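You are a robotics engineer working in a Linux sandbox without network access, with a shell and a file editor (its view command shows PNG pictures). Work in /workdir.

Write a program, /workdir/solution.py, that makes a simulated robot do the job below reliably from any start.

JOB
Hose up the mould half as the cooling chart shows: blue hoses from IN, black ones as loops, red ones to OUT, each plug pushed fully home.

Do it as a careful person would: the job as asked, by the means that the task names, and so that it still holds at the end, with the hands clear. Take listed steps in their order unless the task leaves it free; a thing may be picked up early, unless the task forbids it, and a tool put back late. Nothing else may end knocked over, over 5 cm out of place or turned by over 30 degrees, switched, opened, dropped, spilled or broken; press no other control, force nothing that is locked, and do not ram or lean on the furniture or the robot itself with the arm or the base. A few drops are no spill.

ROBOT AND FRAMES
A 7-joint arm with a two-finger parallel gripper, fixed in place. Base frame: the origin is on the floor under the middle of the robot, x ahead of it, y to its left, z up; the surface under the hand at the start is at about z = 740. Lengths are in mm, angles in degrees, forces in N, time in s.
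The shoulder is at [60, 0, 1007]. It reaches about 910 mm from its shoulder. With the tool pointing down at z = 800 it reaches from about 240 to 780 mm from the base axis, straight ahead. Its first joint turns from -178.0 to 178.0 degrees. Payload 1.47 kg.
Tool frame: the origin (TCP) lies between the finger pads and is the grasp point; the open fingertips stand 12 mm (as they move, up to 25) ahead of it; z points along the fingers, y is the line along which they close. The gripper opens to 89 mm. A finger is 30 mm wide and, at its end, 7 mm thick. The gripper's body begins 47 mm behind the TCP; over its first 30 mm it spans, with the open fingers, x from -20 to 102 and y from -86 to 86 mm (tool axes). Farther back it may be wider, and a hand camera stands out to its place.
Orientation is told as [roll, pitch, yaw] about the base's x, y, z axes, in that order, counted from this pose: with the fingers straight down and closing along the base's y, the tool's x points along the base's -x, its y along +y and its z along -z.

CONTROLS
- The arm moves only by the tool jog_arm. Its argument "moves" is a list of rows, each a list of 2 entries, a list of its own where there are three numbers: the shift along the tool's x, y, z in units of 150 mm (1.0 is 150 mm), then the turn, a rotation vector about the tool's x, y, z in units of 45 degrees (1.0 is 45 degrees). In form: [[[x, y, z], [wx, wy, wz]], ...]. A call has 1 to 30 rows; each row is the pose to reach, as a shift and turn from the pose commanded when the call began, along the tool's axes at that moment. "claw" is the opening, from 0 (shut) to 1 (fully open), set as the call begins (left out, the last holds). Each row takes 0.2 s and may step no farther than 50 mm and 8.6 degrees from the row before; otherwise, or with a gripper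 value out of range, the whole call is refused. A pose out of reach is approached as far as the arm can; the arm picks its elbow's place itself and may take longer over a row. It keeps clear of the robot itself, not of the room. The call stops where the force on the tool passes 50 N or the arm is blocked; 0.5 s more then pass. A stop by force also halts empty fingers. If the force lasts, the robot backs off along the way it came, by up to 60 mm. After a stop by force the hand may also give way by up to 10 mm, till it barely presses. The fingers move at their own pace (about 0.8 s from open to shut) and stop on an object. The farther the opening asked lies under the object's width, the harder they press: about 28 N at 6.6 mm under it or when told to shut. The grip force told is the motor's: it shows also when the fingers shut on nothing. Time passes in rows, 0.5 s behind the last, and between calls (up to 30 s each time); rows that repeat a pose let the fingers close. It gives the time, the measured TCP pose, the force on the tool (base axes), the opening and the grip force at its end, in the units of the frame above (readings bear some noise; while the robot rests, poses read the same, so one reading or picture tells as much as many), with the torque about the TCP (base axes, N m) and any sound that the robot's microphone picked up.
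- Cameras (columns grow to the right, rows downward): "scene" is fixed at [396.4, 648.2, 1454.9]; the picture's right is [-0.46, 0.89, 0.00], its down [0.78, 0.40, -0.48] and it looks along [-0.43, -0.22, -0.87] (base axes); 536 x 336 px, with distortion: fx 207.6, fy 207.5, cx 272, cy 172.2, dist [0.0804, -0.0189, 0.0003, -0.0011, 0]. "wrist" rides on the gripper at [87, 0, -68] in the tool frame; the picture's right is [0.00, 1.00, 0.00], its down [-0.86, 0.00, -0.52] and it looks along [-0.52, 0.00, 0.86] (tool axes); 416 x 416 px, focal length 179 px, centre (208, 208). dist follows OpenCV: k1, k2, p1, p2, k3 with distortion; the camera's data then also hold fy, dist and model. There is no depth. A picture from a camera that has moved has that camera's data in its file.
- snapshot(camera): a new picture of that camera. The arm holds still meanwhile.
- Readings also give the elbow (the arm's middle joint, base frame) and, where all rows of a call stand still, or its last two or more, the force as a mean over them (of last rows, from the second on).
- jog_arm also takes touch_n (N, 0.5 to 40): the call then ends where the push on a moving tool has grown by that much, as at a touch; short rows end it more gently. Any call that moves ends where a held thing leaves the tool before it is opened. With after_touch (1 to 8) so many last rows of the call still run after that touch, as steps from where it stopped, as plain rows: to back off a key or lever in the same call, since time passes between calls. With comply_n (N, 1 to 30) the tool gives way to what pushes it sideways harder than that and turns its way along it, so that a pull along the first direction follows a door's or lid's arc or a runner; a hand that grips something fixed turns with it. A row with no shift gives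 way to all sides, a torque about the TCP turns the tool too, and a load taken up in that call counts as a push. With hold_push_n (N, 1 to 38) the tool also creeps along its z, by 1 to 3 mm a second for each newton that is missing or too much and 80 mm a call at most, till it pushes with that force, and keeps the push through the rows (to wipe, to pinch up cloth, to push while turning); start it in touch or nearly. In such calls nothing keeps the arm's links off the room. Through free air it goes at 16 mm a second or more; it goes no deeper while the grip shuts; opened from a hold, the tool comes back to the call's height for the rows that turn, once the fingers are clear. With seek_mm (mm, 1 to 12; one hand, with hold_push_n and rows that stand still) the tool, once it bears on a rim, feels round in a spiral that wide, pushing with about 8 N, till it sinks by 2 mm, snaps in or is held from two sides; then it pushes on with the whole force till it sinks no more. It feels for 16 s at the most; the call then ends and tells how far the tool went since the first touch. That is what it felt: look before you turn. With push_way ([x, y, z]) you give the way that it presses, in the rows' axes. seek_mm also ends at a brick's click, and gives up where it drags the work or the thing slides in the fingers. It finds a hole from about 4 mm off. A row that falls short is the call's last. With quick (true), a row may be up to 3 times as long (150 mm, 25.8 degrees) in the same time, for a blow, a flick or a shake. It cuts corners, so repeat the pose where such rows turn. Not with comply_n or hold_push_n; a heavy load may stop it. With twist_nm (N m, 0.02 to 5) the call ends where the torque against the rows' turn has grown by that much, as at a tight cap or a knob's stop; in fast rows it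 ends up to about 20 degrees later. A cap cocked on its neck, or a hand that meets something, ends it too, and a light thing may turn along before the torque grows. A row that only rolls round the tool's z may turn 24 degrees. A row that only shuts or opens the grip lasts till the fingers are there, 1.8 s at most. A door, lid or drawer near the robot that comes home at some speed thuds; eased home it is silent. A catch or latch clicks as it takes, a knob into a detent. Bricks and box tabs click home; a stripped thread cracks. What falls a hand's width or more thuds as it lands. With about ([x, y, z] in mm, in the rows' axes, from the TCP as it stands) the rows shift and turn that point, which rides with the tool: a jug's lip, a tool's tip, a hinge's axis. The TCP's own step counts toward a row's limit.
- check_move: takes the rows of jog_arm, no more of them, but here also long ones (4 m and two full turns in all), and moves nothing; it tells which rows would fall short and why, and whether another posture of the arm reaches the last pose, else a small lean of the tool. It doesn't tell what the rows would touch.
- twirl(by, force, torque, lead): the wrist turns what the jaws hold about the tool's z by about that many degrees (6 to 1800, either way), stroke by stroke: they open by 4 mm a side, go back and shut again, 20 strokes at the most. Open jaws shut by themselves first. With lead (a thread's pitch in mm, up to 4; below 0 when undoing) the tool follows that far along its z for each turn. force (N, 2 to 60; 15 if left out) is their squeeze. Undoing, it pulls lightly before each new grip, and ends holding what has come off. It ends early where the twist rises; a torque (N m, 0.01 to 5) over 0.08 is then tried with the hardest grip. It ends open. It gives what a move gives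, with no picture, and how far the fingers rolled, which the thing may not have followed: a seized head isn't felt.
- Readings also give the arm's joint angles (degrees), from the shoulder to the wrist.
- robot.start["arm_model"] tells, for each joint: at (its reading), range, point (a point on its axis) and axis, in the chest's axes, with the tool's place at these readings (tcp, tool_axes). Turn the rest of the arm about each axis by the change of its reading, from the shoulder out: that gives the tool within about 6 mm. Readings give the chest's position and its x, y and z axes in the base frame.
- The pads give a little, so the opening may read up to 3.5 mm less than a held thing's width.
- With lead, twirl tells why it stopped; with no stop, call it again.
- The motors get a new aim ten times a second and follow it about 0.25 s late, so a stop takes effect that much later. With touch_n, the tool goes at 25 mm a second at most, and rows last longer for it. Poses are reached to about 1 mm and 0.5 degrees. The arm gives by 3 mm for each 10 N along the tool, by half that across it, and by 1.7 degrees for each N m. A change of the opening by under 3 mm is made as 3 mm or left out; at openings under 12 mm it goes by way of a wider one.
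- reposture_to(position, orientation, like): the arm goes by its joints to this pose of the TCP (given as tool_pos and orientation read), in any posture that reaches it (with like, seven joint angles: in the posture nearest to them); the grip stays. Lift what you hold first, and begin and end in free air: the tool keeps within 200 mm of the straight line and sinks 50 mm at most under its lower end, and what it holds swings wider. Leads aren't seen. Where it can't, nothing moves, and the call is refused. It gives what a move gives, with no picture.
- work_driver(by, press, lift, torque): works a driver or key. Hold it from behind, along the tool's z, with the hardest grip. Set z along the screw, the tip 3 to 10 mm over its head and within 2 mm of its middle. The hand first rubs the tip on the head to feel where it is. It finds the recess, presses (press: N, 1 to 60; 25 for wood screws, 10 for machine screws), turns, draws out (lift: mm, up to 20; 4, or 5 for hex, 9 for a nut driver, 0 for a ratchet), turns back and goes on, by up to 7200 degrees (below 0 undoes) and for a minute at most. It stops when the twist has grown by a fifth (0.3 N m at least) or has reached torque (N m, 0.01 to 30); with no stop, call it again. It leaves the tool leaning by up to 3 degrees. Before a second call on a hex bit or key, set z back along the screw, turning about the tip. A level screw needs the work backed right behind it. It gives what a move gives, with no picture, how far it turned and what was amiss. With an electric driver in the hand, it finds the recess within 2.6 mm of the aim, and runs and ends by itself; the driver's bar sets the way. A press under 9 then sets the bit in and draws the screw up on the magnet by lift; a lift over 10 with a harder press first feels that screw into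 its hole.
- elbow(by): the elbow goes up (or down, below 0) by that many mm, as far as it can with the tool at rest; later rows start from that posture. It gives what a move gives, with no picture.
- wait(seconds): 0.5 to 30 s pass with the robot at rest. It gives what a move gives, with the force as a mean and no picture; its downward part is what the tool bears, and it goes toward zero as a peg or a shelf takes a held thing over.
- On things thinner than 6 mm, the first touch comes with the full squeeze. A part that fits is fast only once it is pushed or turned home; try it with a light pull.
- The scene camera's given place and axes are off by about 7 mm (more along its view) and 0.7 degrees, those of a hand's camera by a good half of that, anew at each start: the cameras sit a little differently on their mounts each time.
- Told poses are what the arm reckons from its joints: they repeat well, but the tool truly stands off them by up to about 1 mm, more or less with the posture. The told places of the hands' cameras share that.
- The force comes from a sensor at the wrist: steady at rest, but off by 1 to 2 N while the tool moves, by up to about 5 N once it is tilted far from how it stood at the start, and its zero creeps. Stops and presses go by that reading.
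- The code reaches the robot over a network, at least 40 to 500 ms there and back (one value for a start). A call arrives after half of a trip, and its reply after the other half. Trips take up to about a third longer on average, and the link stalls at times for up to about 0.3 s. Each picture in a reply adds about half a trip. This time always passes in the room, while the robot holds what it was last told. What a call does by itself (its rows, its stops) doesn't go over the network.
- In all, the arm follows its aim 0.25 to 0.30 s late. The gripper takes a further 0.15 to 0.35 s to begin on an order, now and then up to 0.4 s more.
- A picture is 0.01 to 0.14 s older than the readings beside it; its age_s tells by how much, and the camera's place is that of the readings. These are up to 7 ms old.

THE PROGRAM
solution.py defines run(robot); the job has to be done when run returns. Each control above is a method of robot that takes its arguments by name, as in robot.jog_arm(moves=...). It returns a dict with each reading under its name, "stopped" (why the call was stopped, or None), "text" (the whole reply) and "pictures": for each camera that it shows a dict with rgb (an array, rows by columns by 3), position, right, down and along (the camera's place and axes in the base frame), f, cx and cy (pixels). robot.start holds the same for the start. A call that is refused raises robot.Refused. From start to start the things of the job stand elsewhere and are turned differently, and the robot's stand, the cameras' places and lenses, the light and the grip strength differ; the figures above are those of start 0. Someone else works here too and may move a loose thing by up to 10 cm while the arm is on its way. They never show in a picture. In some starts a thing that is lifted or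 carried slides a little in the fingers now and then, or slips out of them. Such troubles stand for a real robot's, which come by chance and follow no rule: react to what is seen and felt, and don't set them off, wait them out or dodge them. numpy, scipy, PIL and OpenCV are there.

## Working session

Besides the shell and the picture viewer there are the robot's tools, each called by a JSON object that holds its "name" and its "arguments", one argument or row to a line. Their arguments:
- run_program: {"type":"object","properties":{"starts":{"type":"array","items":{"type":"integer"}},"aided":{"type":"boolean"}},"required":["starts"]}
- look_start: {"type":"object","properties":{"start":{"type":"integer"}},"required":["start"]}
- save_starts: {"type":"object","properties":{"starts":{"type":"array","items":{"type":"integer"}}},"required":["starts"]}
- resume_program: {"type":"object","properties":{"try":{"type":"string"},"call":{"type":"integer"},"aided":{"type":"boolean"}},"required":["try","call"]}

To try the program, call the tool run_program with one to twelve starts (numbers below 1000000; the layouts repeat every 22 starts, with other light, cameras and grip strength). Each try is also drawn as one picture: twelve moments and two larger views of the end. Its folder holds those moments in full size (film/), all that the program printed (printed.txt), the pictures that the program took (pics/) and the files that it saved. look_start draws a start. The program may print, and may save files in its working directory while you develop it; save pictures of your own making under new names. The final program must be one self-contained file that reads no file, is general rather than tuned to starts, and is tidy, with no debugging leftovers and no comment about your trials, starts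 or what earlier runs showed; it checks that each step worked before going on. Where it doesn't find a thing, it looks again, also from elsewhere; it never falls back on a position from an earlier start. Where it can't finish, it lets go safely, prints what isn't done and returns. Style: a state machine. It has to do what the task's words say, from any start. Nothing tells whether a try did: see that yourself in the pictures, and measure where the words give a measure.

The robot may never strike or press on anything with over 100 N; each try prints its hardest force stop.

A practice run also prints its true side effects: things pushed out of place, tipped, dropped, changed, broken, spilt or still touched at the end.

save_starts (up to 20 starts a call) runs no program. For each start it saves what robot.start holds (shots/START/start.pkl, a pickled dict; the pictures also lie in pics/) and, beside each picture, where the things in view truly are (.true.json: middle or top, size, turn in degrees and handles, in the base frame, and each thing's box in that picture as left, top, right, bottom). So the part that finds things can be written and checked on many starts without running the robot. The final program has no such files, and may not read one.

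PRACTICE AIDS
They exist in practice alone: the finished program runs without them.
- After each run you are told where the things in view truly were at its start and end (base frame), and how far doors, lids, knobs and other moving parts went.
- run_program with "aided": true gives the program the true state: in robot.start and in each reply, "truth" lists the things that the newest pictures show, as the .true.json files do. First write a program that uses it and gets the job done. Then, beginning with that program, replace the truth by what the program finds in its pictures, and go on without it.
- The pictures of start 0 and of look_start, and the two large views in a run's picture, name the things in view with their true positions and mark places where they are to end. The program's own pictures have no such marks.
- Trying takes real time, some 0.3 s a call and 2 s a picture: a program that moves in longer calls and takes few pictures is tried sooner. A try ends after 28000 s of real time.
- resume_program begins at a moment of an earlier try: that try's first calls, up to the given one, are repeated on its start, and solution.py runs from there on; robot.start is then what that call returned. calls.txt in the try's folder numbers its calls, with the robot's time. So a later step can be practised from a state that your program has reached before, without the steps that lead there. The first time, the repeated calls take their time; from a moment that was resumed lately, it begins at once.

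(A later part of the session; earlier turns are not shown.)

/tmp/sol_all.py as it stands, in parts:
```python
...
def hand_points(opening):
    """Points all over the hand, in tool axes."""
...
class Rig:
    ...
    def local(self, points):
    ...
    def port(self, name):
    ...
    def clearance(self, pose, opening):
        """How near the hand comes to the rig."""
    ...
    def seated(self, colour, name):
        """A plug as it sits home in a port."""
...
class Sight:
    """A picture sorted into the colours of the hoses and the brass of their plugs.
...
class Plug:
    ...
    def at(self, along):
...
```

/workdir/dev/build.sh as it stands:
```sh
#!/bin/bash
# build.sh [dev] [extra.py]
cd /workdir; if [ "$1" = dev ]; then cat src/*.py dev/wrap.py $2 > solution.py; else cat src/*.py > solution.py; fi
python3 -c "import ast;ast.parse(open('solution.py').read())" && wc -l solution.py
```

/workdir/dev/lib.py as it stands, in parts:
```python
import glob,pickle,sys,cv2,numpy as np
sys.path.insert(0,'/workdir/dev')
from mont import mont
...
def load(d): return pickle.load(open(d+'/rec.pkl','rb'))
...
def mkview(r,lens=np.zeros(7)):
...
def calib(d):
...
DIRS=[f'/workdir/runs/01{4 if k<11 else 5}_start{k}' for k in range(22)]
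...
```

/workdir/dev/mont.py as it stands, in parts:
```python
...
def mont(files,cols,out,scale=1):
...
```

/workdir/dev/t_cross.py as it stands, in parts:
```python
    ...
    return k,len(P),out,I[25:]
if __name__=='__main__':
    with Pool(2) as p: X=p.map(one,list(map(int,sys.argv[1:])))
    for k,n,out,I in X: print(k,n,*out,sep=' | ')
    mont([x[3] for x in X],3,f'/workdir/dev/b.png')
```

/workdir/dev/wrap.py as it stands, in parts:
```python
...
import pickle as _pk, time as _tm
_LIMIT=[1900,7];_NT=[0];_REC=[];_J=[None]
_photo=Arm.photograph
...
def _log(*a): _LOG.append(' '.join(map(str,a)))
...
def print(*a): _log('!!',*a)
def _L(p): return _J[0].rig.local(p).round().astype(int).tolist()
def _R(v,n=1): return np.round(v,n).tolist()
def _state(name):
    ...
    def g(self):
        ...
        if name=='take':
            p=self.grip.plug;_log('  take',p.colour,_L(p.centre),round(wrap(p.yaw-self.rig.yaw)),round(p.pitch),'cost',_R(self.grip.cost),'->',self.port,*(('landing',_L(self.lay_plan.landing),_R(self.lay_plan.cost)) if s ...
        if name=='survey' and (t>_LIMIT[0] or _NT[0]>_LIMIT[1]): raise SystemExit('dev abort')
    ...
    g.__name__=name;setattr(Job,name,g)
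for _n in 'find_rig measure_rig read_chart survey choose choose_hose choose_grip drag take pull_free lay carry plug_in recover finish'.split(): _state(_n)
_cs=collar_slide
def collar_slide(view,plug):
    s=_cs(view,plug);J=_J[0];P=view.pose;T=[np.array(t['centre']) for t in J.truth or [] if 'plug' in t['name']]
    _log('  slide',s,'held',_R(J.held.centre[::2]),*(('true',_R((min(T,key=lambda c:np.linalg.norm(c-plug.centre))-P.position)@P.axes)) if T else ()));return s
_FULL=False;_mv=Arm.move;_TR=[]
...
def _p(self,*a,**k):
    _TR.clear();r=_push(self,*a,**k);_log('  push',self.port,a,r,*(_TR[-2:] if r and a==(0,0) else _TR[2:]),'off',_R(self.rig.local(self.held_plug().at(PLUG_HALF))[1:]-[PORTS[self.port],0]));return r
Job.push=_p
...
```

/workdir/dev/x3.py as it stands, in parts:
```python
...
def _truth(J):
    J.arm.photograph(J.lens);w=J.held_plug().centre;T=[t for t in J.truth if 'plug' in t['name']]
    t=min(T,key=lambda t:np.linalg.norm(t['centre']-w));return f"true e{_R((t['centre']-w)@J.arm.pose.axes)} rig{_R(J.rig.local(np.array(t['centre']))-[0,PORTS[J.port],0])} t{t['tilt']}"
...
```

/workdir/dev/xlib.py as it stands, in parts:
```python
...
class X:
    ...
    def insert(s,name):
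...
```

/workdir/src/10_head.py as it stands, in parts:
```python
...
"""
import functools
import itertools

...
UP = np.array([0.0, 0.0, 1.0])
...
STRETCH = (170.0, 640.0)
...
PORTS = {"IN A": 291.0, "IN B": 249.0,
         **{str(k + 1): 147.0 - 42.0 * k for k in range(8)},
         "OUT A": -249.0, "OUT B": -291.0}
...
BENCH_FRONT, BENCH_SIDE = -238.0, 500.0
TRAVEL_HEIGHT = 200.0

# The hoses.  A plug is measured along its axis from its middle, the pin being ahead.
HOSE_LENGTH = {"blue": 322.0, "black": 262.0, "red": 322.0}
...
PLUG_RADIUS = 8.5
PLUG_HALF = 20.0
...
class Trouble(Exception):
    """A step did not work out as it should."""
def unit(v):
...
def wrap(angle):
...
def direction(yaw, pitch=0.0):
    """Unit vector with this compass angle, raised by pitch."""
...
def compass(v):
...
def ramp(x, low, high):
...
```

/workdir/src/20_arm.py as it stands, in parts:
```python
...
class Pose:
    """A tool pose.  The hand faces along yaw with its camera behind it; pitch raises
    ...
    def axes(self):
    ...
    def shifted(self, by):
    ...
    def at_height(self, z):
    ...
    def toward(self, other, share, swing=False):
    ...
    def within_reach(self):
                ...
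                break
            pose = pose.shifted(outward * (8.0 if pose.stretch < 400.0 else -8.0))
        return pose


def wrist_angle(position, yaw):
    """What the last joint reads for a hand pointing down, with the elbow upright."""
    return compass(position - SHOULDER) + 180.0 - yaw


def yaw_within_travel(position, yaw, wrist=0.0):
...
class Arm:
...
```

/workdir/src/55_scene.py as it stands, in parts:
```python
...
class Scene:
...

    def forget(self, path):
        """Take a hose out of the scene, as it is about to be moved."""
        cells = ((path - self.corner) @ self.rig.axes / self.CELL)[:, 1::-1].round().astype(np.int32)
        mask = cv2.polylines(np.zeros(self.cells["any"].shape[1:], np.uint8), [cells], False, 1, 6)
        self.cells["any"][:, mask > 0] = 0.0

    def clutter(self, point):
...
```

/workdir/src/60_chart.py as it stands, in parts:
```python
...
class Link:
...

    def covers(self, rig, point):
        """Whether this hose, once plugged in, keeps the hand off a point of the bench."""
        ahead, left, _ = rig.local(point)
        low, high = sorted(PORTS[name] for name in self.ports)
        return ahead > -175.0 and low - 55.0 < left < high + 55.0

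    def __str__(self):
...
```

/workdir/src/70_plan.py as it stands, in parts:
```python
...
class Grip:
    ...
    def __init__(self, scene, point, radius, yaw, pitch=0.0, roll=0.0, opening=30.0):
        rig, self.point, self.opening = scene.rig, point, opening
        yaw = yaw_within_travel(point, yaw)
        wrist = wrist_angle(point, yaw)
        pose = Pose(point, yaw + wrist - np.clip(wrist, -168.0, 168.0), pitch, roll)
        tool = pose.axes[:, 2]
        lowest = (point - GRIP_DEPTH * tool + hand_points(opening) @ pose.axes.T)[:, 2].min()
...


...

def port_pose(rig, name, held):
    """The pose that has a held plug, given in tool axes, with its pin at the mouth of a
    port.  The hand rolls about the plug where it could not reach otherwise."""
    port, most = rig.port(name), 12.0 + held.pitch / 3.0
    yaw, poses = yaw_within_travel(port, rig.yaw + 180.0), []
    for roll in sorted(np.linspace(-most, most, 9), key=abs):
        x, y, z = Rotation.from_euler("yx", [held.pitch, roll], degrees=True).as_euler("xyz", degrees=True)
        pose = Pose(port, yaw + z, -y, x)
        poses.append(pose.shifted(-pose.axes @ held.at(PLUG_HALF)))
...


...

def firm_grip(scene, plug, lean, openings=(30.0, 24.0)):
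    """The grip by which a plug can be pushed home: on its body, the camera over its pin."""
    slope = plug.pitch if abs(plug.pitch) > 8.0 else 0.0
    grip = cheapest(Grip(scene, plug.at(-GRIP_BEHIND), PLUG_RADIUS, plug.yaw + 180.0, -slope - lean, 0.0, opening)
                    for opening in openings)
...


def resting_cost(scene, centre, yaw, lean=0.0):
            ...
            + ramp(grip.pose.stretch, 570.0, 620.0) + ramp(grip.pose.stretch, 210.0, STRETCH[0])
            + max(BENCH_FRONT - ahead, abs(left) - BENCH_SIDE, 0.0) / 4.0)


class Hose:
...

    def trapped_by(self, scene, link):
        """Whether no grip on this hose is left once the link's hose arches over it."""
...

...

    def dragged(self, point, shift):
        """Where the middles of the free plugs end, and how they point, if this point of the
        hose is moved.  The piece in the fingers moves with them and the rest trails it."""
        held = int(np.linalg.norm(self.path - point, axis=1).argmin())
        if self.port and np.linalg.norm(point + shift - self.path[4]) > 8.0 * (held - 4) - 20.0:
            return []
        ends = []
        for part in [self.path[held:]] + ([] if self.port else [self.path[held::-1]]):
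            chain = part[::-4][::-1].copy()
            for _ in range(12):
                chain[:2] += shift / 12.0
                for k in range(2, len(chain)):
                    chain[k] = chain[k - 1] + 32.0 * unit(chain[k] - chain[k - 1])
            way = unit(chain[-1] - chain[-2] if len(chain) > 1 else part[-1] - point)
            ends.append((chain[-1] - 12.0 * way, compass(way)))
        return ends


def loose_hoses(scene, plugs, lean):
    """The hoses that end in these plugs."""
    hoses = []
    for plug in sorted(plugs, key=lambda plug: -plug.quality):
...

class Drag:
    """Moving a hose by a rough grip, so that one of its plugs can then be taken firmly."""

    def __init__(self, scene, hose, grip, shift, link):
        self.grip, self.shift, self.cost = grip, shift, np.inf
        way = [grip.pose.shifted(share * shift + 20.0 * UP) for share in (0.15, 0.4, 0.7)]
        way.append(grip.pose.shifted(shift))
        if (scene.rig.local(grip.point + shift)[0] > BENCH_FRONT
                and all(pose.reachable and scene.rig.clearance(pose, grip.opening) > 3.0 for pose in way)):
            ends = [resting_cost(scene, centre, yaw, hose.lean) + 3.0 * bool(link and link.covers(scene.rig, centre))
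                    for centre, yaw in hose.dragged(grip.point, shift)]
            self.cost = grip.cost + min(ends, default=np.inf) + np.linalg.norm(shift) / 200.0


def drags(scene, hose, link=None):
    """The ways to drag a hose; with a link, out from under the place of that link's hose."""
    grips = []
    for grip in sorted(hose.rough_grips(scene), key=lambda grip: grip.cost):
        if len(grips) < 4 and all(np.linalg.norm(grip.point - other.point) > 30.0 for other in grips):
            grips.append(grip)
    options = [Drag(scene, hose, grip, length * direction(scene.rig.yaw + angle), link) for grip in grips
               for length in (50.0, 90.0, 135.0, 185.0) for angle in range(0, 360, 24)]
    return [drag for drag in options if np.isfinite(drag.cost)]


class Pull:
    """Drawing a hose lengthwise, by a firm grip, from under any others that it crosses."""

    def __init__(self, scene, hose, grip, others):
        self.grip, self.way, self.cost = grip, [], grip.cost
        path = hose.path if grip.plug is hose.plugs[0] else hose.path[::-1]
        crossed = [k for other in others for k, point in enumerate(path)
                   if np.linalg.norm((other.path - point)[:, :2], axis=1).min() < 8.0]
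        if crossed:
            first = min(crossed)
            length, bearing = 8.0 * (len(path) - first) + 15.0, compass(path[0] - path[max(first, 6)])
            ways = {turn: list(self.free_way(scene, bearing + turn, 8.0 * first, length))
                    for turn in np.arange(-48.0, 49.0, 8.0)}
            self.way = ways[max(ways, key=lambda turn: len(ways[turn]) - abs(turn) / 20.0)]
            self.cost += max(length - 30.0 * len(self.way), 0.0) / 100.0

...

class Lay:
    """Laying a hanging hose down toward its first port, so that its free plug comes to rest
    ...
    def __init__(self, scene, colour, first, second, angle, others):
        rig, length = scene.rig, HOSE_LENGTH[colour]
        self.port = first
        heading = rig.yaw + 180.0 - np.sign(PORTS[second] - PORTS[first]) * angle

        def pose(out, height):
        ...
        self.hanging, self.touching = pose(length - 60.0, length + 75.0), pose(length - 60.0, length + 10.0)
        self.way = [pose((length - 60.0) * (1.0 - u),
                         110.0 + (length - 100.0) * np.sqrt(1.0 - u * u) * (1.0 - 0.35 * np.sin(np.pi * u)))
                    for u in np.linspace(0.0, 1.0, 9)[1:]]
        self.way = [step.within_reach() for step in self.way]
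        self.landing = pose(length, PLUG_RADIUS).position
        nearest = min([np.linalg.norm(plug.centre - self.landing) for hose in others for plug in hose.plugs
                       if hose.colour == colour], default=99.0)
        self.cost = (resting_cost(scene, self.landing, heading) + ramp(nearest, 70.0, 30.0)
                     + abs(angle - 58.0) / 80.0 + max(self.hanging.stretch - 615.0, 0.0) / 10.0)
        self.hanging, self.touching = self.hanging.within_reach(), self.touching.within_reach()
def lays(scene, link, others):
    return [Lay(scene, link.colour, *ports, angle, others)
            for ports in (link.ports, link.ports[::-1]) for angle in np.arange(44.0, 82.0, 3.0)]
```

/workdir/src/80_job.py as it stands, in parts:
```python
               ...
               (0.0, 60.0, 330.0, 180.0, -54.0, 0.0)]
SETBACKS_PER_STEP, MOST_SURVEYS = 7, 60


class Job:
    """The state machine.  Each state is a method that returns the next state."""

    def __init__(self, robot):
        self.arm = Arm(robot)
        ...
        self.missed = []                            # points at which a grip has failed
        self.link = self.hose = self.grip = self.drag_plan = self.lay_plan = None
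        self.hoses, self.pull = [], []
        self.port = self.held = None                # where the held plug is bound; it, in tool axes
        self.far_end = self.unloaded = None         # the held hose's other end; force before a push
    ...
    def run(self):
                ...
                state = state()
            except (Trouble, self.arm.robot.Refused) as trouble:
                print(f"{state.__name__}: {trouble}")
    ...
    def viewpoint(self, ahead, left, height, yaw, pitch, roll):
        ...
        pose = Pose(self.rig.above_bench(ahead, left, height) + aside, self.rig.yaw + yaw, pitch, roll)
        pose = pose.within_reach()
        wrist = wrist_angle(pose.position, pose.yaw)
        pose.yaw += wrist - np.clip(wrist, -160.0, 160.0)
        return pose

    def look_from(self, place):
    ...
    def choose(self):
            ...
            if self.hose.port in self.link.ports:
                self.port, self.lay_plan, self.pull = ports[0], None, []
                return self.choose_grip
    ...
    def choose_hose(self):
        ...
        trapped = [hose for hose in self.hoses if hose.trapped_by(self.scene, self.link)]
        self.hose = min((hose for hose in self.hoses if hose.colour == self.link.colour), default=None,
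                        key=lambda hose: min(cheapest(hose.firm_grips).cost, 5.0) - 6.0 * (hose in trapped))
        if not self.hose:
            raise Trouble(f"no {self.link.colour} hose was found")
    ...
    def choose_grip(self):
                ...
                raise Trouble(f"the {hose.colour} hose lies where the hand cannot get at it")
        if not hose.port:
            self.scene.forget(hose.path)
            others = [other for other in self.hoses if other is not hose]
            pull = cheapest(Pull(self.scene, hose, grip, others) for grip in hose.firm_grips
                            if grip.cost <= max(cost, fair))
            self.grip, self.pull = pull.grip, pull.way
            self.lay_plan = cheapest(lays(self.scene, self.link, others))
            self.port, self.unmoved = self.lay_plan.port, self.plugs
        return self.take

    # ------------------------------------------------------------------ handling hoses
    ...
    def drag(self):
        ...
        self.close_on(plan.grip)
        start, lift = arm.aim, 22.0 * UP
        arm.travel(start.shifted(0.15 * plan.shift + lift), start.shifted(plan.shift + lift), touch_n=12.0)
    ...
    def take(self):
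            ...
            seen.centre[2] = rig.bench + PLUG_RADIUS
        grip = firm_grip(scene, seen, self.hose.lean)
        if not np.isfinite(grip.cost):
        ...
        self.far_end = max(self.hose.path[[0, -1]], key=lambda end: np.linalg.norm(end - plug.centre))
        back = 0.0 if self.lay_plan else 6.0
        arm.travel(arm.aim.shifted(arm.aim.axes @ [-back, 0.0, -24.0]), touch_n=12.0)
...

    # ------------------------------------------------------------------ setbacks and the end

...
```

```bash
cd /workdir && cp -r src dev/src_019 && python3 - <<'E'
import re
def sub(f,a,b,n=1):
    s=open(f).read();assert s.count(a)==n,(f,a,s.count(a));open(f,'w').write(s.replace(a,b))
H,A,S,C,P,J=('src/'+x for x in('10_head.py','20_arm.py','55_scene.py','60_chart.py','70_plan.py','80_job.py'))
sub(H,'import functools\n','import copy\nimport functools\n')
sub(A,'''            pose = pose.shifted(outward * (8.0 if pose.stretch < 400.0 else -8.0))
        return pose
''','''            pose = pose.shifted(outward * (8.0 if pose.stretch < 400.0 else -8.0))
        return pose

    def within_travel(self, limit=168.0):
        """The same pose, turned as far as the wrist needs it to be."""
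        wrist = wrist_angle(self.position, self.yaw)
        return Pose(self.position, self.yaw + wrist - np.clip(wrist, -limit, limit), self.pitch, self.roll)
''')
sub(S,'''    def forget(self, path):
        """Take a hose out of the scene, as it is about to be moved."""
        cells = ((path - self.corner) @ self.rig.axes / self.CELL)[:, 1::-1].round().astype(np.int32)
        mask = cv2.polylines(np.zeros(self.cells["any"].shape[1:], np.uint8), [cells], False, 1, 6)
        self.cells["any"][:, mask > 0] = 0.0
''','''    def without(self, path):
        """The scene as it will be once the hose on this path has been moved."""
        cells = ((path - self.corner) @ self.rig.axes / self.CELL)[:, 1::-1].round().astype(np.int32)
        mask = np.zeros(self.cells["any"].shape[1:], np.uint8)
        cv2.polylines(mask, [cells], False, 1, 6)
        cv2.polylines(mask, [cells[:5], cells[-5:]], False, 1, 9)
        scene = copy.copy(self)
        scene.cells = {**self.cells, "any": self.cells["any"] * (mask == 0)}
        return scene

    def obstruction(self, poses, opening):
        """How surely the fingers meet something at any of these poses, from 0 to 1."""
        fingers = hand_points(opening)[hand_points(opening)[:, 2] > -45.0]
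        shade = self.shade("any", np.array([pose.position + fingers @ pose.axes.T for pose in poses]))
        return float(ramp(ramp(shade, 0.7, 0.95).sum(axis=1).max(), 2.0, 12.0))
''')
sub(C,'''    def covers(self, rig, point):
        """Whether this hose, once plugged in, keeps the hand off a point of the bench."""
        ahead, left, _ = rig.local(point)
        low, high = sorted(PORTS[name] for name in self.ports)
        return ahead > -175.0 and low - 55.0 < left < high + 55.0
''','''    def covers(self, rig, point, margin=55.0):
        """Whether this hose, once plugged in, arches over a point of the bench, or comes
        so near it as to keep the hand off."""
        ahead, left, _ = rig.local(point)
        low, high = sorted(PORTS[name] for name in self.ports)
        return ahead > -0.5 * HOSE_LENGTH[self.colour] - 0.3 * margin and low - margin < left < high + margin
''')
sub(P,'''        yaw = yaw_within_travel(point, yaw)
        wrist = wrist_angle(point, yaw)
        pose = Pose(point, yaw + wrist - np.clip(wrist, -168.0, 168.0), pitch, roll)
''','''        yaw = yaw_within_travel(point, yaw)
        wrist = wrist_angle(point, yaw)
        pose = Pose(point, yaw, pitch, roll).within_travel()
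''')
sub(P,'''def port_pose(rig, name, held):
    """The pose that has a held plug, given in tool axes, with its pin at the mouth of a
    port.  The hand rolls about the plug where it could not reach otherwise."""
''','''def port_pose(rig, name, held, tilt=0.0):
    """The pose that has a held plug, given in tool axes, with its pin at the mouth of a
    port and tilted upward.  The hand rolls about the plug where it could not reach otherwise."""
''')
sub(P,'''        x, y, z = Rotation.from_euler("yx", [held.pitch, roll], degrees=True).as_euler("xyz", degrees=True)
''','''        turn = Rotation.from_euler("yx", [held.pitch + tilt, roll], degrees=True)
        x, y, z = turn.as_euler("xyz", degrees=True)
''')
sub(P,'''def firm_grip(scene, plug, lean, openings=(30.0, 24.0)):
    """The grip by which a plug can be pushed home: on its body, the camera over its pin."""
    slope = plug.pitch if abs(plug.pitch) > 8.0 else 0.0
''','''def firm_grip(scene, plug, lean, level=8.0, openings=(30.0, 24.0)):
    """The grip by which a plug can be pushed home: on its body, the camera over its pin.
    A plug that seems to slope by less than `level` is taken to lie flat."""
    slope = plug.pitch if abs(plug.pitch) > level else 0.0
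''')
sub(P,'''            + max(BENCH_FRONT - ahead, abs(left) - BENCH_SIDE, 0.0) / 4.0)
''','''            + 0.3 * ramp(ahead, BENCH_FRONT + 50.0, BENCH_FRONT)
            + max(BENCH_FRONT - ahead, abs(left) - BENCH_SIDE, 0.0) / 4.0)
''')
s=open(P).read()
a=s.index('    def trapped_by');s=s[:a]+'''    def prominence(self, scene, k):
        """How high and how unbroken the hose shows round one of its points."""
        near, heights = self.path[max(k - 5, 0):k + 6] * [1.0, 1.0, 0.0], np.arange(2.0, 18.0)
        shade = scene.shade(self.colour, near + (scene.rig.bench + heights)[:, None, None] * UP).mean(axis=1)
        weight = np.maximum(shade - 0.7 * shade.max(), 1e-6)
        near = self.path[max(k - 2, 0):k + 3]
        unbroken = scene.shade(self.colour, np.linspace(near[:-1], near[1:], 5)).min()
        return weight @ heights / weight.sum() / 3.0 + 2.0 * unbroken

    def under(self, scene, other):
        """The indices of this hose's points over which another hose may lie."""
        gaps = np.linalg.norm(self.path[:, None, :2] - other.path[:, :2], axis=2)
        mine, theirs = np.unravel_index(gaps.argmin(), gaps.shape)
        if other is self or self.prominence(scene, mine) > other.prominence(scene, theirs) + 0.5:
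            return []
        return list(np.flatnonzero(gaps.min(axis=1) < 8.0))

'''+s[a:]
a=s.index('    def dragged');b=s.index('def loose_hoses')
s=s[:a]+'''    def dragged(self, point, shift):
        """How the hose moves if this point of it is shifted.  The piece in the fingers goes
        with them and the rest trails it.  Gives a chain of points for each stage and each free end."""
        held = int(np.linalg.norm(self.path - point, axis=1).argmin())
        if self.port and np.linalg.norm(point + shift - self.path[4]) > 8.0 * (held - 4) - 20.0:
            return []
        tracks = []
        for part in [self.path[held:]] + ([] if self.port else [self.path[held::-1]]):
            chain, stages = part[::-4][::-1].copy(), []
            if len(chain) < 2:
                chain = np.array([part[-1] - 32.0 * unit(part[-1] - point), part[-1]])
            for _ in range(20):
                chain[:2] += shift / 20.0
                for k in range(2, len(chain)):
                    chain[k] = chain[k - 1] + 32.0 * unit(chain[k] - chain[k - 1])
                stages.append(chain.copy())
            tracks.append(np.array(stages))
        return tracks


'''+s[b:]
a=s.index('class Drag:');b=s.index('class Lay:')
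s=s[:a]+'''class Drag:
    """Moving a hose by a rough grip, so that one of its plugs can then be taken firmly.
    It should not sweep other hoses along, least of all toward the edge of the bench."""

    def __init__(self, scene, hose, grip, shift, link):
        rig, self.grip, self.shift, self.cost = scene.rig, grip, shift, np.inf
        way = [grip.pose.shifted(share * shift + DRAG_HEIGHT * UP) for share in np.linspace(0.15, 1.0, 7)]
        if rig.local(grip.point + shift)[0] < BENCH_FRONT or not all(
                pose.reachable and rig.clearance(pose, grip.opening) > 3.0
                for pose in way[:-1:2] + [grip.pose.shifted(shift)]):
            return
        ends, sweeping = [], 0.0
        for track in hose.dragged(grip.point, shift):
            last = unit(track[-1, -1] - track[-1, -2])
            centre = track[-1, -1] - 12.0 * last
            ends.append(resting_cost(scene, centre, compass(last), hose.lean)
                        + 3.0 * bool(link and link.covers(rig, centre)))
            swept = scene.shade("any", track * [1.0, 1.0, 0.0] + (rig.bench + 5.0) * UP).max(axis=0) > 0.7
            outermost = rig.local(track[-1])[:, 0]
            sweeping += (swept * (0.2 + 2.0 * ramp(outermost, BENCH_FRONT + 110.0, BENCH_FRONT + 30.0))).max()
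            sweeping += max(BENCH_FRONT - 10.0 - outermost.min(), 0.0) / 4.0
        self.cost = (grip.cost + min(ends, default=np.inf) + sweeping + np.linalg.norm(shift) / 200.0
                     + 1.5 * scene.obstruction(way, 2.0 * PLUG_RADIUS))


def drags(scene, hose, link=None):
    """The ways to drag a hose; with a link, out from under the place of that link's hose."""
    grips = []
    for grip in sorted(hose.rough_grips(scene), key=lambda grip: grip.cost):
        if len(grips) < 4 and all(np.linalg.norm(grip.point - other.point) > 30.0 for other in grips):
            grips.append(grip)
    scene = scene.without(hose.path)
    options = [Drag(scene, hose, grip, length * direction(scene.rig.yaw + angle), link) for grip in grips
               for length in (50.0, 90.0, 135.0, 185.0) for angle in range(0, 360, 24)]
    return [drag for drag in options if np.isfinite(drag.cost)]


def arch(length, share):
    """How high to hold one plug of a hose so that the other one stays where it lies, with
    the hand straight over it (share 0) or as far from it as the hose allows (share 1)."""
    return 110.0 + (length - 100.0) * np.sqrt(1.0 - share ** 2) * (1.0 - 0.35 * np.sin(np.pi * share))


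class Lift:
    """Taking up a hose by a firm grip.  Hoses roll when they are pushed from the side, so it
    is peeled off the bench along its own line.  If it lies under others it is first drawn
    out lengthwise, unless that would push one of them toward the edge of the bench."""

    def __init__(self, scene, hose, grip, others, finished):
        rig, self.grip, self.cost = scene.rig, grip, grip.cost
        order = np.arange(len(hose.path))[::1 if grip.plug is hose.plugs[0] else -1]
        path = hose.path[order]
        pinned = [k for k, point in enumerate(path) if any(link.covers(rig, point, 8.0) for link in finished)]
        for other in others:
            crossed = order[hose.under(scene, other)]
            if len(crossed):
                across = np.cross(other.path[-1] - other.path[0], UP)
                outward = (across @ (path[0] - path[-1])) * (across @ rig.inward) < 0.0
                if outward and rig.local(other.path)[:, 0].min() < BENCH_FRONT + 45.0:
                    self.cost += 0.8
                else:
                    self.cost += 0.3
                    pinned.append(crossed.min())
        self.pull, self.far_end, free = [], path[-2], np.inf
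        scene = scene.without(hose.path)
        if pinned:
            first = min(pinned)
            needed, bearing = 8.0 * (len(path) - first) + 15.0, compass(path[0] - path[max(first, 6)])
            ways = {turn: list(self.free_way(scene, bearing + turn, 8.0 * first, needed))
                    for turn in np.arange(-48.0, 49.0, 8.0)}
            self.pull = ways[max(ways, key=lambda turn: len(ways[turn]) - abs(turn) / 20.0)]
            self.cost += max(needed - 30.0 * len(self.pull), 0.0) / 100.0
            if self.pull:
                start, span = self.pull[-1].position, np.linalg.norm(path[-2] - path[2])
                self.far_end = start + span * unit((path[first] - start) * [1.0, 1.0, 0.0])
            free = 8.0 * first + 30.0 * len(self.pull) - 60.0
        self.peel = self.peeling(rig, (self.pull or [grip.pose])[-1], HOSE_LENGTH[hose.colour], free)

    def free_way(self, scene, bearing, crossing, length):
        """Poses along a bearing, as far as the hand is free to go.  They rise as they get
        away from the crossing."""
        rig, opening = scene.rig, 2.0 * PLUG_RADIUS
        for out in np.arange(30.0, length + 30.0, 30.0):
            pose = self.grip.pose.shifted(out * direction(bearing))
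            pose = pose.at_height(rig.bench + 55.0 + 70.0 * ramp(crossing + out, 100.0, 300.0))
            ahead, left, _ = rig.local(pose.position)
            if (not pose.reachable or ahead < BENCH_FRONT or abs(left) > BENCH_SIDE
                    or abs(wrist_angle(pose.position, pose.yaw)) > 172.0
                    or rig.clearance(pose, opening) < 8.0 or scene.obstruction([pose], opening) > 0.5):
                return
            yield pose

    def peeling(self, rig, start, length, free):
        """Poses that rise toward the far plug, as far as the hose is free and the arm reaches."""
        start = Pose(start.position, start.yaw).at_height(rig.bench + 140.0)
        way = (self.far_end - start.position) * [1.0, 1.0, 0.0]
        tops = [start.shifted(out * unit(way)).at_height(rig.bench + length + 45.0)
                for out in np.linspace(np.clip(free, 0.0, np.linalg.norm(way) - 60.0), 0.0, 12)]
        top = min(tops, key=lambda pose: max(pose.stretch, STRETCH[1] - 20.0))
        poses = [top.toward(start, share).at_height(rig.bench + arch(length, share)) for share in (0.75, 0.5, 0.25)]
        return [start] + [pose.within_reach().within_travel() for pose in poses + [top]]


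'''+s[b:]
open(P,'w').write(s)
sub(P,'''        self.port = first
        heading = rig.yaw + 180.0 - np.sign(PORTS[second] - PORTS[first]) * angle
''','''        self.port, side = first, np.sign(PORTS[second] - PORTS[first])
        heading = rig.yaw + 180.0 - side * angle
''')
sub(P,'''        self.way = [pose((length - 60.0) * (1.0 - u),
                         110.0 + (length - 100.0) * np.sqrt(1.0 - u * u) * (1.0 - 0.35 * np.sin(np.pi * u)))
                    for u in np.linspace(0.0, 1.0, 9)[1:]]
        self.way = [step.within_reach() for step in self.way]
        self.landing = pose(length, PLUG_RADIUS).position
''','''        self.way = [pose((length - 60.0) * (1.0 - share), arch(length, share)).within_reach()
                    for share in np.linspace(0.0, 1.0, 9)[1:]]
        # The free plug is drawn in a little when the other one is turned square to the face.
        self.landing = pose(length, PLUG_RADIUS).position - 11.0 * rig.inward - 34.0 * side * rig.left
''')
sub(P,'''(resting_cost(scene, self.landing, heading) + ramp(nearest, 70.0, 30.0)
                     + abs(angle - 58.0) / 80.0''','''(resting_cost(scene, self.landing, heading - 12.0 * side) + ramp(nearest, 70.0, 30.0)
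                     + abs(angle - 60.0) / 80.0''')
sub(P,'np.arange(44.0, 82.0, 3.0)','np.arange(45.0, 85.0, 3.0)')
sub(H,'TRAVEL_HEIGHT = 200.0\n','TRAVEL_HEIGHT, DRAG_HEIGHT = 200.0, 22.0\n')

sub(J,'''SETBACKS_PER_STEP, MOST_SURVEYS = 7, 60
''','''SETBACKS_PER_STEP, MOST_SURVEYS = 7, 60

# Where to feel for a port's mouth (left, up), and how to push.
FEELING = ((0.0, 0.0), (0.0, 4.0), (0.0, -4.0), (4.0, 0.0), (-4.0, 0.0), (0.0, 8.0), (0.0, -8.0))
MOUTH_DEPTH = 2.6
FIRM_PUSH, HARDEST_PUSH = 32.0, 41.0
''')
sub(J,'''        self.link = self.hose = self.grip = self.drag_plan = self.lay_plan = None
        self.hoses, self.pull = [], []
''','''        self.hoses = []
        self.link = self.hose = self.grip = None
        self.drag_plan = self.lift_plan = self.lay_plan = None
''')
sub(J,'except (Trouble, self.arm.robot.Refused) as trouble','except (Trouble, ValueError, self.arm.robot.Refused) as trouble')
sub(J,'''        pose = pose.within_reach()
        wrist = wrist_angle(pose.position, pose.yaw)
        pose.yaw += wrist - np.clip(wrist, -160.0, 160.0)
        return pose
''','''        return pose.within_reach().within_travel(160.0)
''')
sub(J,"self.port, self.lay_plan, self.pull = ports[0], None, []","self.port = ports[0]")
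sub(J,'''        self.hose = min((hose for hose in self.hoses if hose.colour == self.link.colour), default=None,
                        key=lambda hose: min(cheapest(hose.firm_grips).cost, 5.0) - 6.0 * (hose in trapped))
''','''
        def trouble(hose):
            buried = any(hose.under(self.scene, other) for other in self.hoses)
            return min(cheapest(hose.firm_grips).cost, 5.0) + 0.5 * buried - 6.0 * (hose in trapped)

        self.hose = min((hose for hose in self.hoses if hose.colour == self.link.colour), default=None, key=trouble)
''')
sub(J,'''        if not hose.port:
            self.scene.forget(hose.path)
            others = [other for other in self.hoses if other is not hose]
            pull = cheapest(Pull(self.scene, hose, grip, others) for grip in hose.firm_grips
                            if grip.cost <= max(cost, fair))
            self.grip, self.pull = pull.grip, pull.way
            self.lay_plan = cheapest(lays(self.scene, self.link, others))
            self.port, self.unmoved = self.lay_plan.port, self.plugs
        return self.take
''','''        cleared = self.scene.without(hose.path)
        if not hose.port:
            others = [other for other in self.hoses if other is not hose]
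            finished = [link for link in self.links if self.seated.issuperset(link.ports)]
            self.lift_plan = cheapest(Lift(self.scene, hose, grip, others, finished) for grip in hose.firm_grips
                                      if grip.cost <= max(cost, fair))
            self.lay_plan = cheapest(lays(cleared, self.link, others))
            self.grip, self.port, self.unmoved = self.lift_plan.grip, self.lay_plan.port, self.plugs
        self.scene = cleared
        return self.take
''')
sub(J,"start, lift = arm.aim, 22.0 * UP","start, lift = arm.aim, DRAG_HEIGHT * UP")
sub(J,"grip = firm_grip(scene, seen, self.hose.lean)","grip = firm_grip(scene, seen, self.hose.lean, level=0.0 if self.hose.port else 8.0)")
s=open(J).read()
a=s.index('        back = 0.0 if self.lay_plan');b=s.index('    # ------------------------------------------------------------------ setbacks')
s=s[:a]+'''        slack = 6.0 if self.hose.port else 0.0
        arm.travel(arm.aim.shifted(arm.aim.axes @ [-slack, 0.0, -24.0]), touch_n=12.0)
        self.check_hold()
        self.missed.pop()
        return self.loop if self.hose.port else self.lift

    def lift(self):
        """Draw the hose from under any others, and peel it off the bench till it hangs free."""
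        arm, plan = self.arm, self.lift_plan
        if plan.pull:
            arm.travel(*plan.pull, touch_n=12.0)
        self.far_end = plan.far_end
        arm.travel(*plan.peel, touch_n=12.0)
        if not arm.holding:
            raise Trouble("the plug was lost")
        return self.lay

    def lay(self):
        """Lay the hanging hose out toward its first port, and bring the held plug before it."""
        arm, plan = self.arm, self.lay_plan
        arm.travel(plan.hanging, swing=True, step=16.0, turn=5.0, rest=5)
        self.far_end = plan.landing
        arm.travel(plan.touching, step=20.0, rest=1)
        arm.travel(*plan.way, step=25.0)
        arm.travel(self.before_port(42.0, up=35.0))
        self.check_hold()
        return self.plug_in

    def loop(self):
        """Bend a hose that is plugged in at one end, and bring the held plug before its port."""
        arm, rig, goal = self.arm, self.rig, self.before_port(42.0, up=35.0)
        anchor = rig.port(self.hose.port) - 90.0 * rig.inward
        lifted = arm.aim.shifted(0.15 * (anchor - arm.aim.position)).at_height(rig.bench + 115.0)
        arm.travel(lifted, goal.shifted(-25.0 * rig.inward + 20.0 * UP), goal, touch_n=12.0)
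        self.check_hold()
        return self.plug_in

    # ------------------------------------------------------------------ plugging in

    def before_port(self, gap, left=0.0, up=0.0, tilt=0.0):
        """The pose that has the held plug's pin this far before its port.  It points a
        little upward, as the hand gives way under a push."""
        return port_pose(self.rig, self.port, self.held, tilt + 1.0).shifted(self.rig.axes @ [-gap, left, up])

    def push(self, left, up, tilt, limit):
        """Push the plug at its port step by step, giving way to the side, till it snaps in.
        Gives up on the flat face, where it does not advance, or at the limit of force, and
        then tells where the pin got to."""
        arm, rig = self.arm, self.rig
        arm.move(self.before_port(9.0, left, up, tilt), step=12.0, touch_n=8.0)
        arm.move(self.before_port(6.0, left, up, tilt), step=5.0, rest=2)
        self.unloaded = arm.force
        offset, force, touched = np.array([-6.0, left, up]), np.zeros(3), None
        while offset[0] < 36.0:
            step = 3.0 if -force[0] < 24.0 else 2.0
            offset += [step, 0.25 * force[1], 0.25 * force[2] + 0.27 * step * (touched is not None)]
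            stopped = arm.move(self.before_port(-offset[0], *offset[1:], tilt), rest=1)
            force = (arm.force - self.unloaded) @ rig.axes
            pin = (self.held_plug().at(PLUG_HALF) - rig.port(self.port)) @ rig.axes
            if "snap" in arm.heard:
                return None
            if touched is None and -force[0] > 2.5:
                touched = pin[0]
            on_face = -force[0] > 17.0 and pin[0] < min(touched + 1.0, MOUTH_DEPTH + 1.0)
            if stopped or on_face or -force[0] > limit:
                break
        arm.move(self.before_port(6.0, left, up, tilt), step=5.0, rest=1)
        return tuple(pin)

    def pushes(self, reached):
        """The pushes to try, given how deep, where and at what tilt the earlier ones ended.
        A plug that misses the mouth in height has likely turned in the fingers.  One that
        sticks in the mouth is tilted either way before it gets the hardest push."""
        for left, up in FEELING:
            yield left, up, 1.2 * up, FIRM_PUSH
            if reached[-1][0] > MOUTH_DEPTH:
                break
        first = depth, left, up, tilt = max(reached)
        for turn in (5.5, -5.5):
            yield left, up, tilt + turn, FIRM_PUSH
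        deepest = max(reached)
        yield *(deepest if deepest[0] > depth + 0.5 else first)[1:], HARDEST_PUSH

    def plug_in(self):
        arm, reached = self.arm, []
        for left, up, tilt, limit in self.pushes(reached):
            pin = self.push(left, up, tilt, limit)
            if pin is None:
                self.snapped.add(self.port)
                return self.let_go
            if not arm.holding:
                raise Trouble("the plug was lost")
            reached.append((*pin, tilt))
        raise Trouble(f"the plug did not go into port {self.port}")

    def let_go(self):
        """Take the load off the hand, so that it does not spring when it opens, and leave."""
        arm = self.arm
        self.setbacks, self.missed = 0, []
        for _ in range(3):
            force = (arm.force - self.unloaded) @ self.rig.axes
            arm.move(arm.aim.shifted(self.rig.axes @ (force * [0.3, 0.2, 0.2] + [0.6, 0.0, 0.0])), rest=1)
        arm.grip(27.0)
        self.rise()
        return self.survey

'''+s[b:]
open(J,'w').write(s)
W='dev/wrap.py'
sub(W,"take pull_free lay carry plug_in recover","take lift lay loop plug_in let_go recover")
sub(W,"""*(('landing',_L(self.lay_plan.landing),_R(self.lay_plan.cost)) if self.lay_plan else ()),'lean',self.hose.lean,*(('pull',_L(self.pull[-1].position)) if self.pull else ()))""",
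"""*(('landing',_L(self.lay_plan.landing),_R(self.lay_plan.cost)) if not self.hose.port else ()),'lean',self.hose.lean,*(('pull',_L(self.lift_plan.pull[-1].position)) if not self.hose.port and self.lift_plan.pull else ()),*(('top',_L(self.lift_plan.peel[-1].position),_R(self.lift_plan.cost)) if not self.hose.port else ()))""")
sub(W,"""_log('  push',self.port,a,r,*(_TR[-2:] if r and a==(0,0) else _TR[2:]),'off',_R(self.rig.local(self.held_plug().at(PLUG_HALF))[1:]-[PORTS[self.port],0]));return r""",
"""a=tuple(round(float(x),1) for x in a);_log('  push',self.port,*(('(0, 0)',True,*_TR[-2:]) if r is None and a[:3]==(0,0,0) else (a,r and _R(r),*_TR[-7:])));return r""")
sub(W,"""    _log('  slide',s,'held',_R(J.held.centre[::2]),*(('true',_R((min(T,key=lambda c:np.linalg.norm(c-plug.centre))-P.position)@P.axes)) if T else ()));return s""",
"""    t=T and min(T,key=lambda t:np.linalg.norm(t['centre']-plug.centre))
    _log('  slide',s,'held',_R(J.held.centre[::2]),*(('true',_R((t['centre']-P.position)@P.axes),'tilt',t['tilt'],'pitch',_R(P.pitch)) if T else ()));return s""")
sub(W,"T=[np.array(t['centre']) for t in J.truth","T=[t for t in J.truth")
E
cat > dev/t_plan2.py <<'E'
import sys,time; sys.path.insert(0,'/workdir/dev')
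from lib import *
from multiprocessing import Pool
def one(k):
    d=DIRS[k];R=load(d);rig,lens=calib(d);S=[Sight(mkview(r,lens),rig) for r in R if r['tag']=='survey'];sc=Scene(S,rig);P=sc.loose_plugs()
    I,px=top(sc,1.0);out=[];H=loose_hoses(sc,P,0.)
    for h in H:
        g=cheapest(h.firm_grips);s=h.colour[:3]+str([round(float(x.cost),1) for x in h.firm_grips]);t=time.time()
        if g.cost<1.2:
            L=cheapest(Lift(sc,h,x,[o for o in H if o is not h],[]) for x in h.firm_grips if x.cost<1.2);g=L.grip
            cv2.circle(I,px(g.point).tolist(),5,(0,140,0),1)
            if L.pull: cv2.arrowedLine(I,px(g.point).tolist(),px(L.pull[-1].position).tolist(),(0,140,0),1);s+=f' pull{30*len(L.pull)}'
            if L.cost>g.cost+.05: s+=f' c{L.cost:.1f}'
            cv2.drawMarker(I,px(L.peel[-1].position).tolist(),(0,140,0),cv2.MARKER_TILTED_CROSS,7)
        else:
            D=cheapest(drags(sc,h))
            if D is None: s+=' NONE'
            else:
                s+=f' drag {D.grip.cost:.1f} {D.cost:.1f} o{D.grip.opening:.0f} p{D.grip.pose.pitch:.0f} r{D.grip.pose.roll:.0f} {time.time()-t:.0f}s'
                cv2.arrowedLine(I,px(D.grip.point).tolist(),px(D.grip.point+D.shift).tolist(),(200,0,200),1)
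        if ' ' in s.split(']')[1]: out.append(s)
    cv2.putText(I,str(k),(5,40),0,.6,(0,0,0),1);return k,out,I[25:]
if __name__=='__main__':
    with Pool(2) as p: X=p.map(one,list(map(int,sys.argv[1:])))
    for k,out,I in X: print(k,*out,sep=' | ')
    mont([x[2] for x in X],3,f'/workdir/dev/b.png')
E
time python3 dev/t_plan2.py $(seq 0 21)
```

```text
0 | blu[1.0, inf] pull150 c1.6 | blu[0.5, inf] c1.8
1
2
3 | blu[inf, 2.9] drag 0.6 1.0 o20 p0 r0 2s
4 | red[inf, inf] drag 1.2 2.1 o26 p0 r-16 1s | blu[1.9, 1.0] pull240 c1.3 | blu[4.0, inf] drag 2.0 2.7 o26 p-15 r22 1s
5 | red[inf, inf] drag 1.1 1.6 o26 p0 r-16 1s
6 | red[inf, 4.6] drag 0.8 2.3 o20 p0 r0 2s | blu[inf, 5.5] drag 1.9 2.3 o26 p15 r22 2s | blu[inf, 0.0] pull30 c1.8
7 | red[inf, inf] drag 2.7 3.5 o26 p15 r22 0s | red[inf, 0.1] pull270 c0.4
8 | red[1.6, inf] drag 0.9 2.0 o20 p0 r0 1s
9
10 | red[inf, inf] drag 0.9 1.5 o26 p0 r-16 2s | blu[inf, inf] drag 0.9 1.5 o26 p15 r0 1s
11 | red[inf, 1.6] drag 0.5 0.9 o20 p0 r0 2s | bla[0.1, 0.1] c0.9
12 | blu[2.9, inf] drag 0.7 1.9 o26 p0 r9 1s
13 | blu[inf, inf] drag 1.3 1.7 o26 p-15 r0 1s | red[5.4, 2.1] drag 0.7 1.3 o20 p0 r0 2s
14
15 | red[1.3, inf] drag 1.2 1.7 o26 p0 r-22 2s | red[0.2, inf] c2.1 | blu[1.1, 0.0] pull90 c1.0
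16 | red[2.3, inf] drag 0.8 1.4 o20 p0 r0 2s
17
18 | bla[0.2, 0.9] c1.0
19 | blu[inf, inf] drag 1.6 2.3 o26 p0 r22 1s
20 | red[inf, 0.0] pull150 c0.3 | blu[0.2, 0.7] pull180 c0.5
21 | blu[0.0, 4.0] c0.8
real	1m20.095s
user	2m24.022s
sys	0m4.189s
```

View /workdir/dev/b.png

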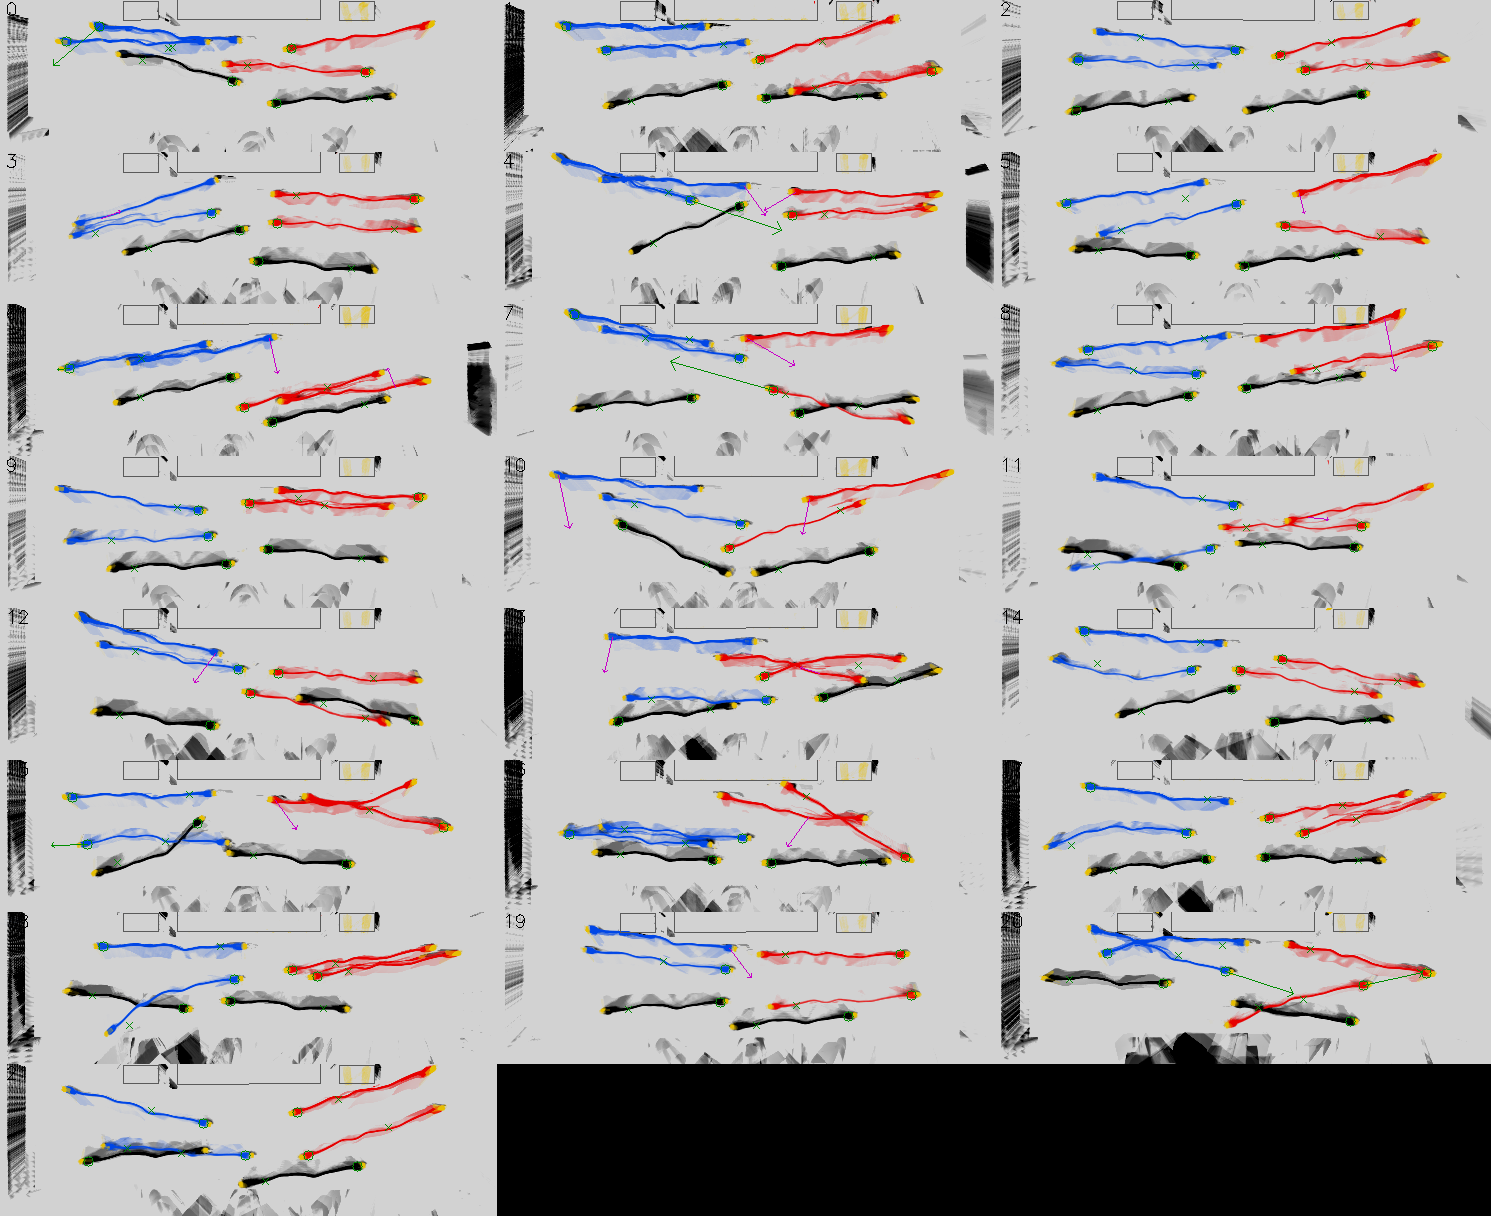

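```bash
cd /workdir && sed -i 's/_LIMIT=\[1900,7\]/_LIMIT=[2300,7]/' dev/wrap.py && dev/build.sh dev && python3 -m pyflakes solution.py 2>/dev/null | head
```

```text
1745 solution.py
```

{"name": "run_program", "arguments": {
  "starts": [29,43],
  "aided": true
}}

```text
start 29: the program ran to its end; ended at 1156 s after 686 calls; force stops 0; side effects: none; picture: runs/023_start29/film.png
truly, at the start (base frame, mm): blue hose middle [662.0, 82.0, 744.0]; blue hose plug middle [701.0, 257.0, 748.0], turned -15.0 degrees; blue hose plug middle [623.0, -94.0, 748.0], turned -177.0 degrees; blue hose middle [624.0, -2.0, 744.0]; blue hose plug middle [662.0, 174.0, 748.0], turned -15.0 degrees; blue hose plug middle [587.0, -178.0, 748.0], turned -176.0 degrees; black hose middle [475.0, 91.0, 744.0]; black hose plug middle [461.0, 240.0, 748.0], turned 3.0 degrees; black hose plug middle [489.0, -58.0, 748.0], turned -170.0 degrees; black hose middle [469.0, -455.0, 747.0]; black hose plug middle [448.0, -307.0, 748.0], turned 0.0 degrees; black hose plug middle [484.0, -604.0, 748.0], turned -172.0 degrees; red hose middle [464.0, -416.0, 745.0]; red hose plug middle [511.0, -243.0, 748.0], turned 172.0 degrees; red hose plug middle [431.0, -592.0, 748.0], turned -7.0 degrees; red hose middle [649.0, -361.0, 744.0]
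truly, at the end (base frame, mm): blue hose middle [580.0, -31.0, 776.0]; blue hose plug middle [665.0, -121.0, 788.0], turned 86.0 degrees; blue hose middle [575.0, 32.0, 772.0]; blue hose plug middle [665.0, -37.0, 788.0], turned 88.0 degrees; black hose middle [588.0, -143.0, 778.0]; black hose plug middle [665.0, -79.0, 788.0], turned -86.0 degrees; black hose plug middle [665.0, -205.0, 788.0], turned 94.0 degrees; black hose middle [589.0, -219.0, 781.0]; black hose plug middle [665.0, -288.0, 788.0], turned -91.0 degrees; red hose middle [573.0, -407.0, 781.0]; red hose plug middle [664.0, -475.0, 787.0], turned -83.0 degrees; red hose plug middle [665.0, -331.0, 788.0], turned -93.0 degrees; red hose middle [579.0, -343.0, 781.0]; red hose plug middle [665.0, -433.0, 788.0], turned -90.0 degrees; red hose plug middle [665.0, -247.0, 788.0], turned -84.0 degrees

start 43: the program ran to its end; ended at 1158 s after 653 calls; force stops 0; side effects: none; picture: runs/023_start43/film.png
truly, at the start (base frame, mm): blue hose middle [227.0, 573.0, 744.0]; blue hose plug middle [134.0, 727.0, 748.0], turned 29.0 degrees; blue hose plug middle [321.0, 420.0, 748.0], turned -133.0 degrees; blue hose middle [221.0, 423.0, 744.0]; blue hose plug middle [103.0, 558.0, 748.0], turned 38.0 degrees; blue hose plug middle [340.0, 288.0, 748.0], turned -134.0 degrees; black hose middle [154.0, 476.0, 746.0]; black hose plug middle [37.0, 570.0, 748.0], turned 51.0 degrees; black hose plug middle [267.0, 378.0, 748.0], turned -116.0 degrees; black hose middle [398.0, 161.0, 744.0]; black hose plug middle [277.0, 249.0, 748.0], turned 52.0 degrees; black hose plug middle [519.0, 73.0, 748.0], turned -121.0 degrees; red hose middle [596.0, 113.0, 744.0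]; red hose plug middle [434.0, 190.0, 748.0], turned 62.0 degrees; red hose plug middle [758.0, 36.0, 748.0], turned 60.0 degrees; red hose middle [652.0, 204.0, 744.0]
truly, at the end (base frame, mm): blue hose middle [242.0, 499.0, 775.0]; blue hose plug middle [355.0, 514.0, 788.0], turned 132.0 degrees; blue hose plug middle [253.0, 616.0, 788.0], turned -162.0 degrees; blue hose middle [289.0, 459.0, 778.0]; blue hose plug middle [414.0, 455.0, 788.0], turned 135.0 degrees; blue hose plug middle [283.0, 587.0, 788.0], turned -57.0 degrees; black hose middle [372.0, 390.0, 781.0]; black hose plug middle [473.0, 396.0, 787.0], turned 147.0 degrees; black hose plug middle [384.0, 485.0, 787.0], turned -17.0 degrees; black hose middle [438.0, 324.0, 781.0]; black hose plug middle [444.0, 425.0, 788.0], turned -41.0 degrees; black hose plug middle [533.0, 336.0, 788.0], turned -173.0 degrees; red hose middle [509.0, 238.0, 779.0]; red hose plug middle [503.0, 366.0, 788.0], turned -26.0 degrees; red hose plug middle [634.0, 234.0, 788.0], turned -46.0 degrees; red hose middle [552.0, 188.0, 780.0]
```

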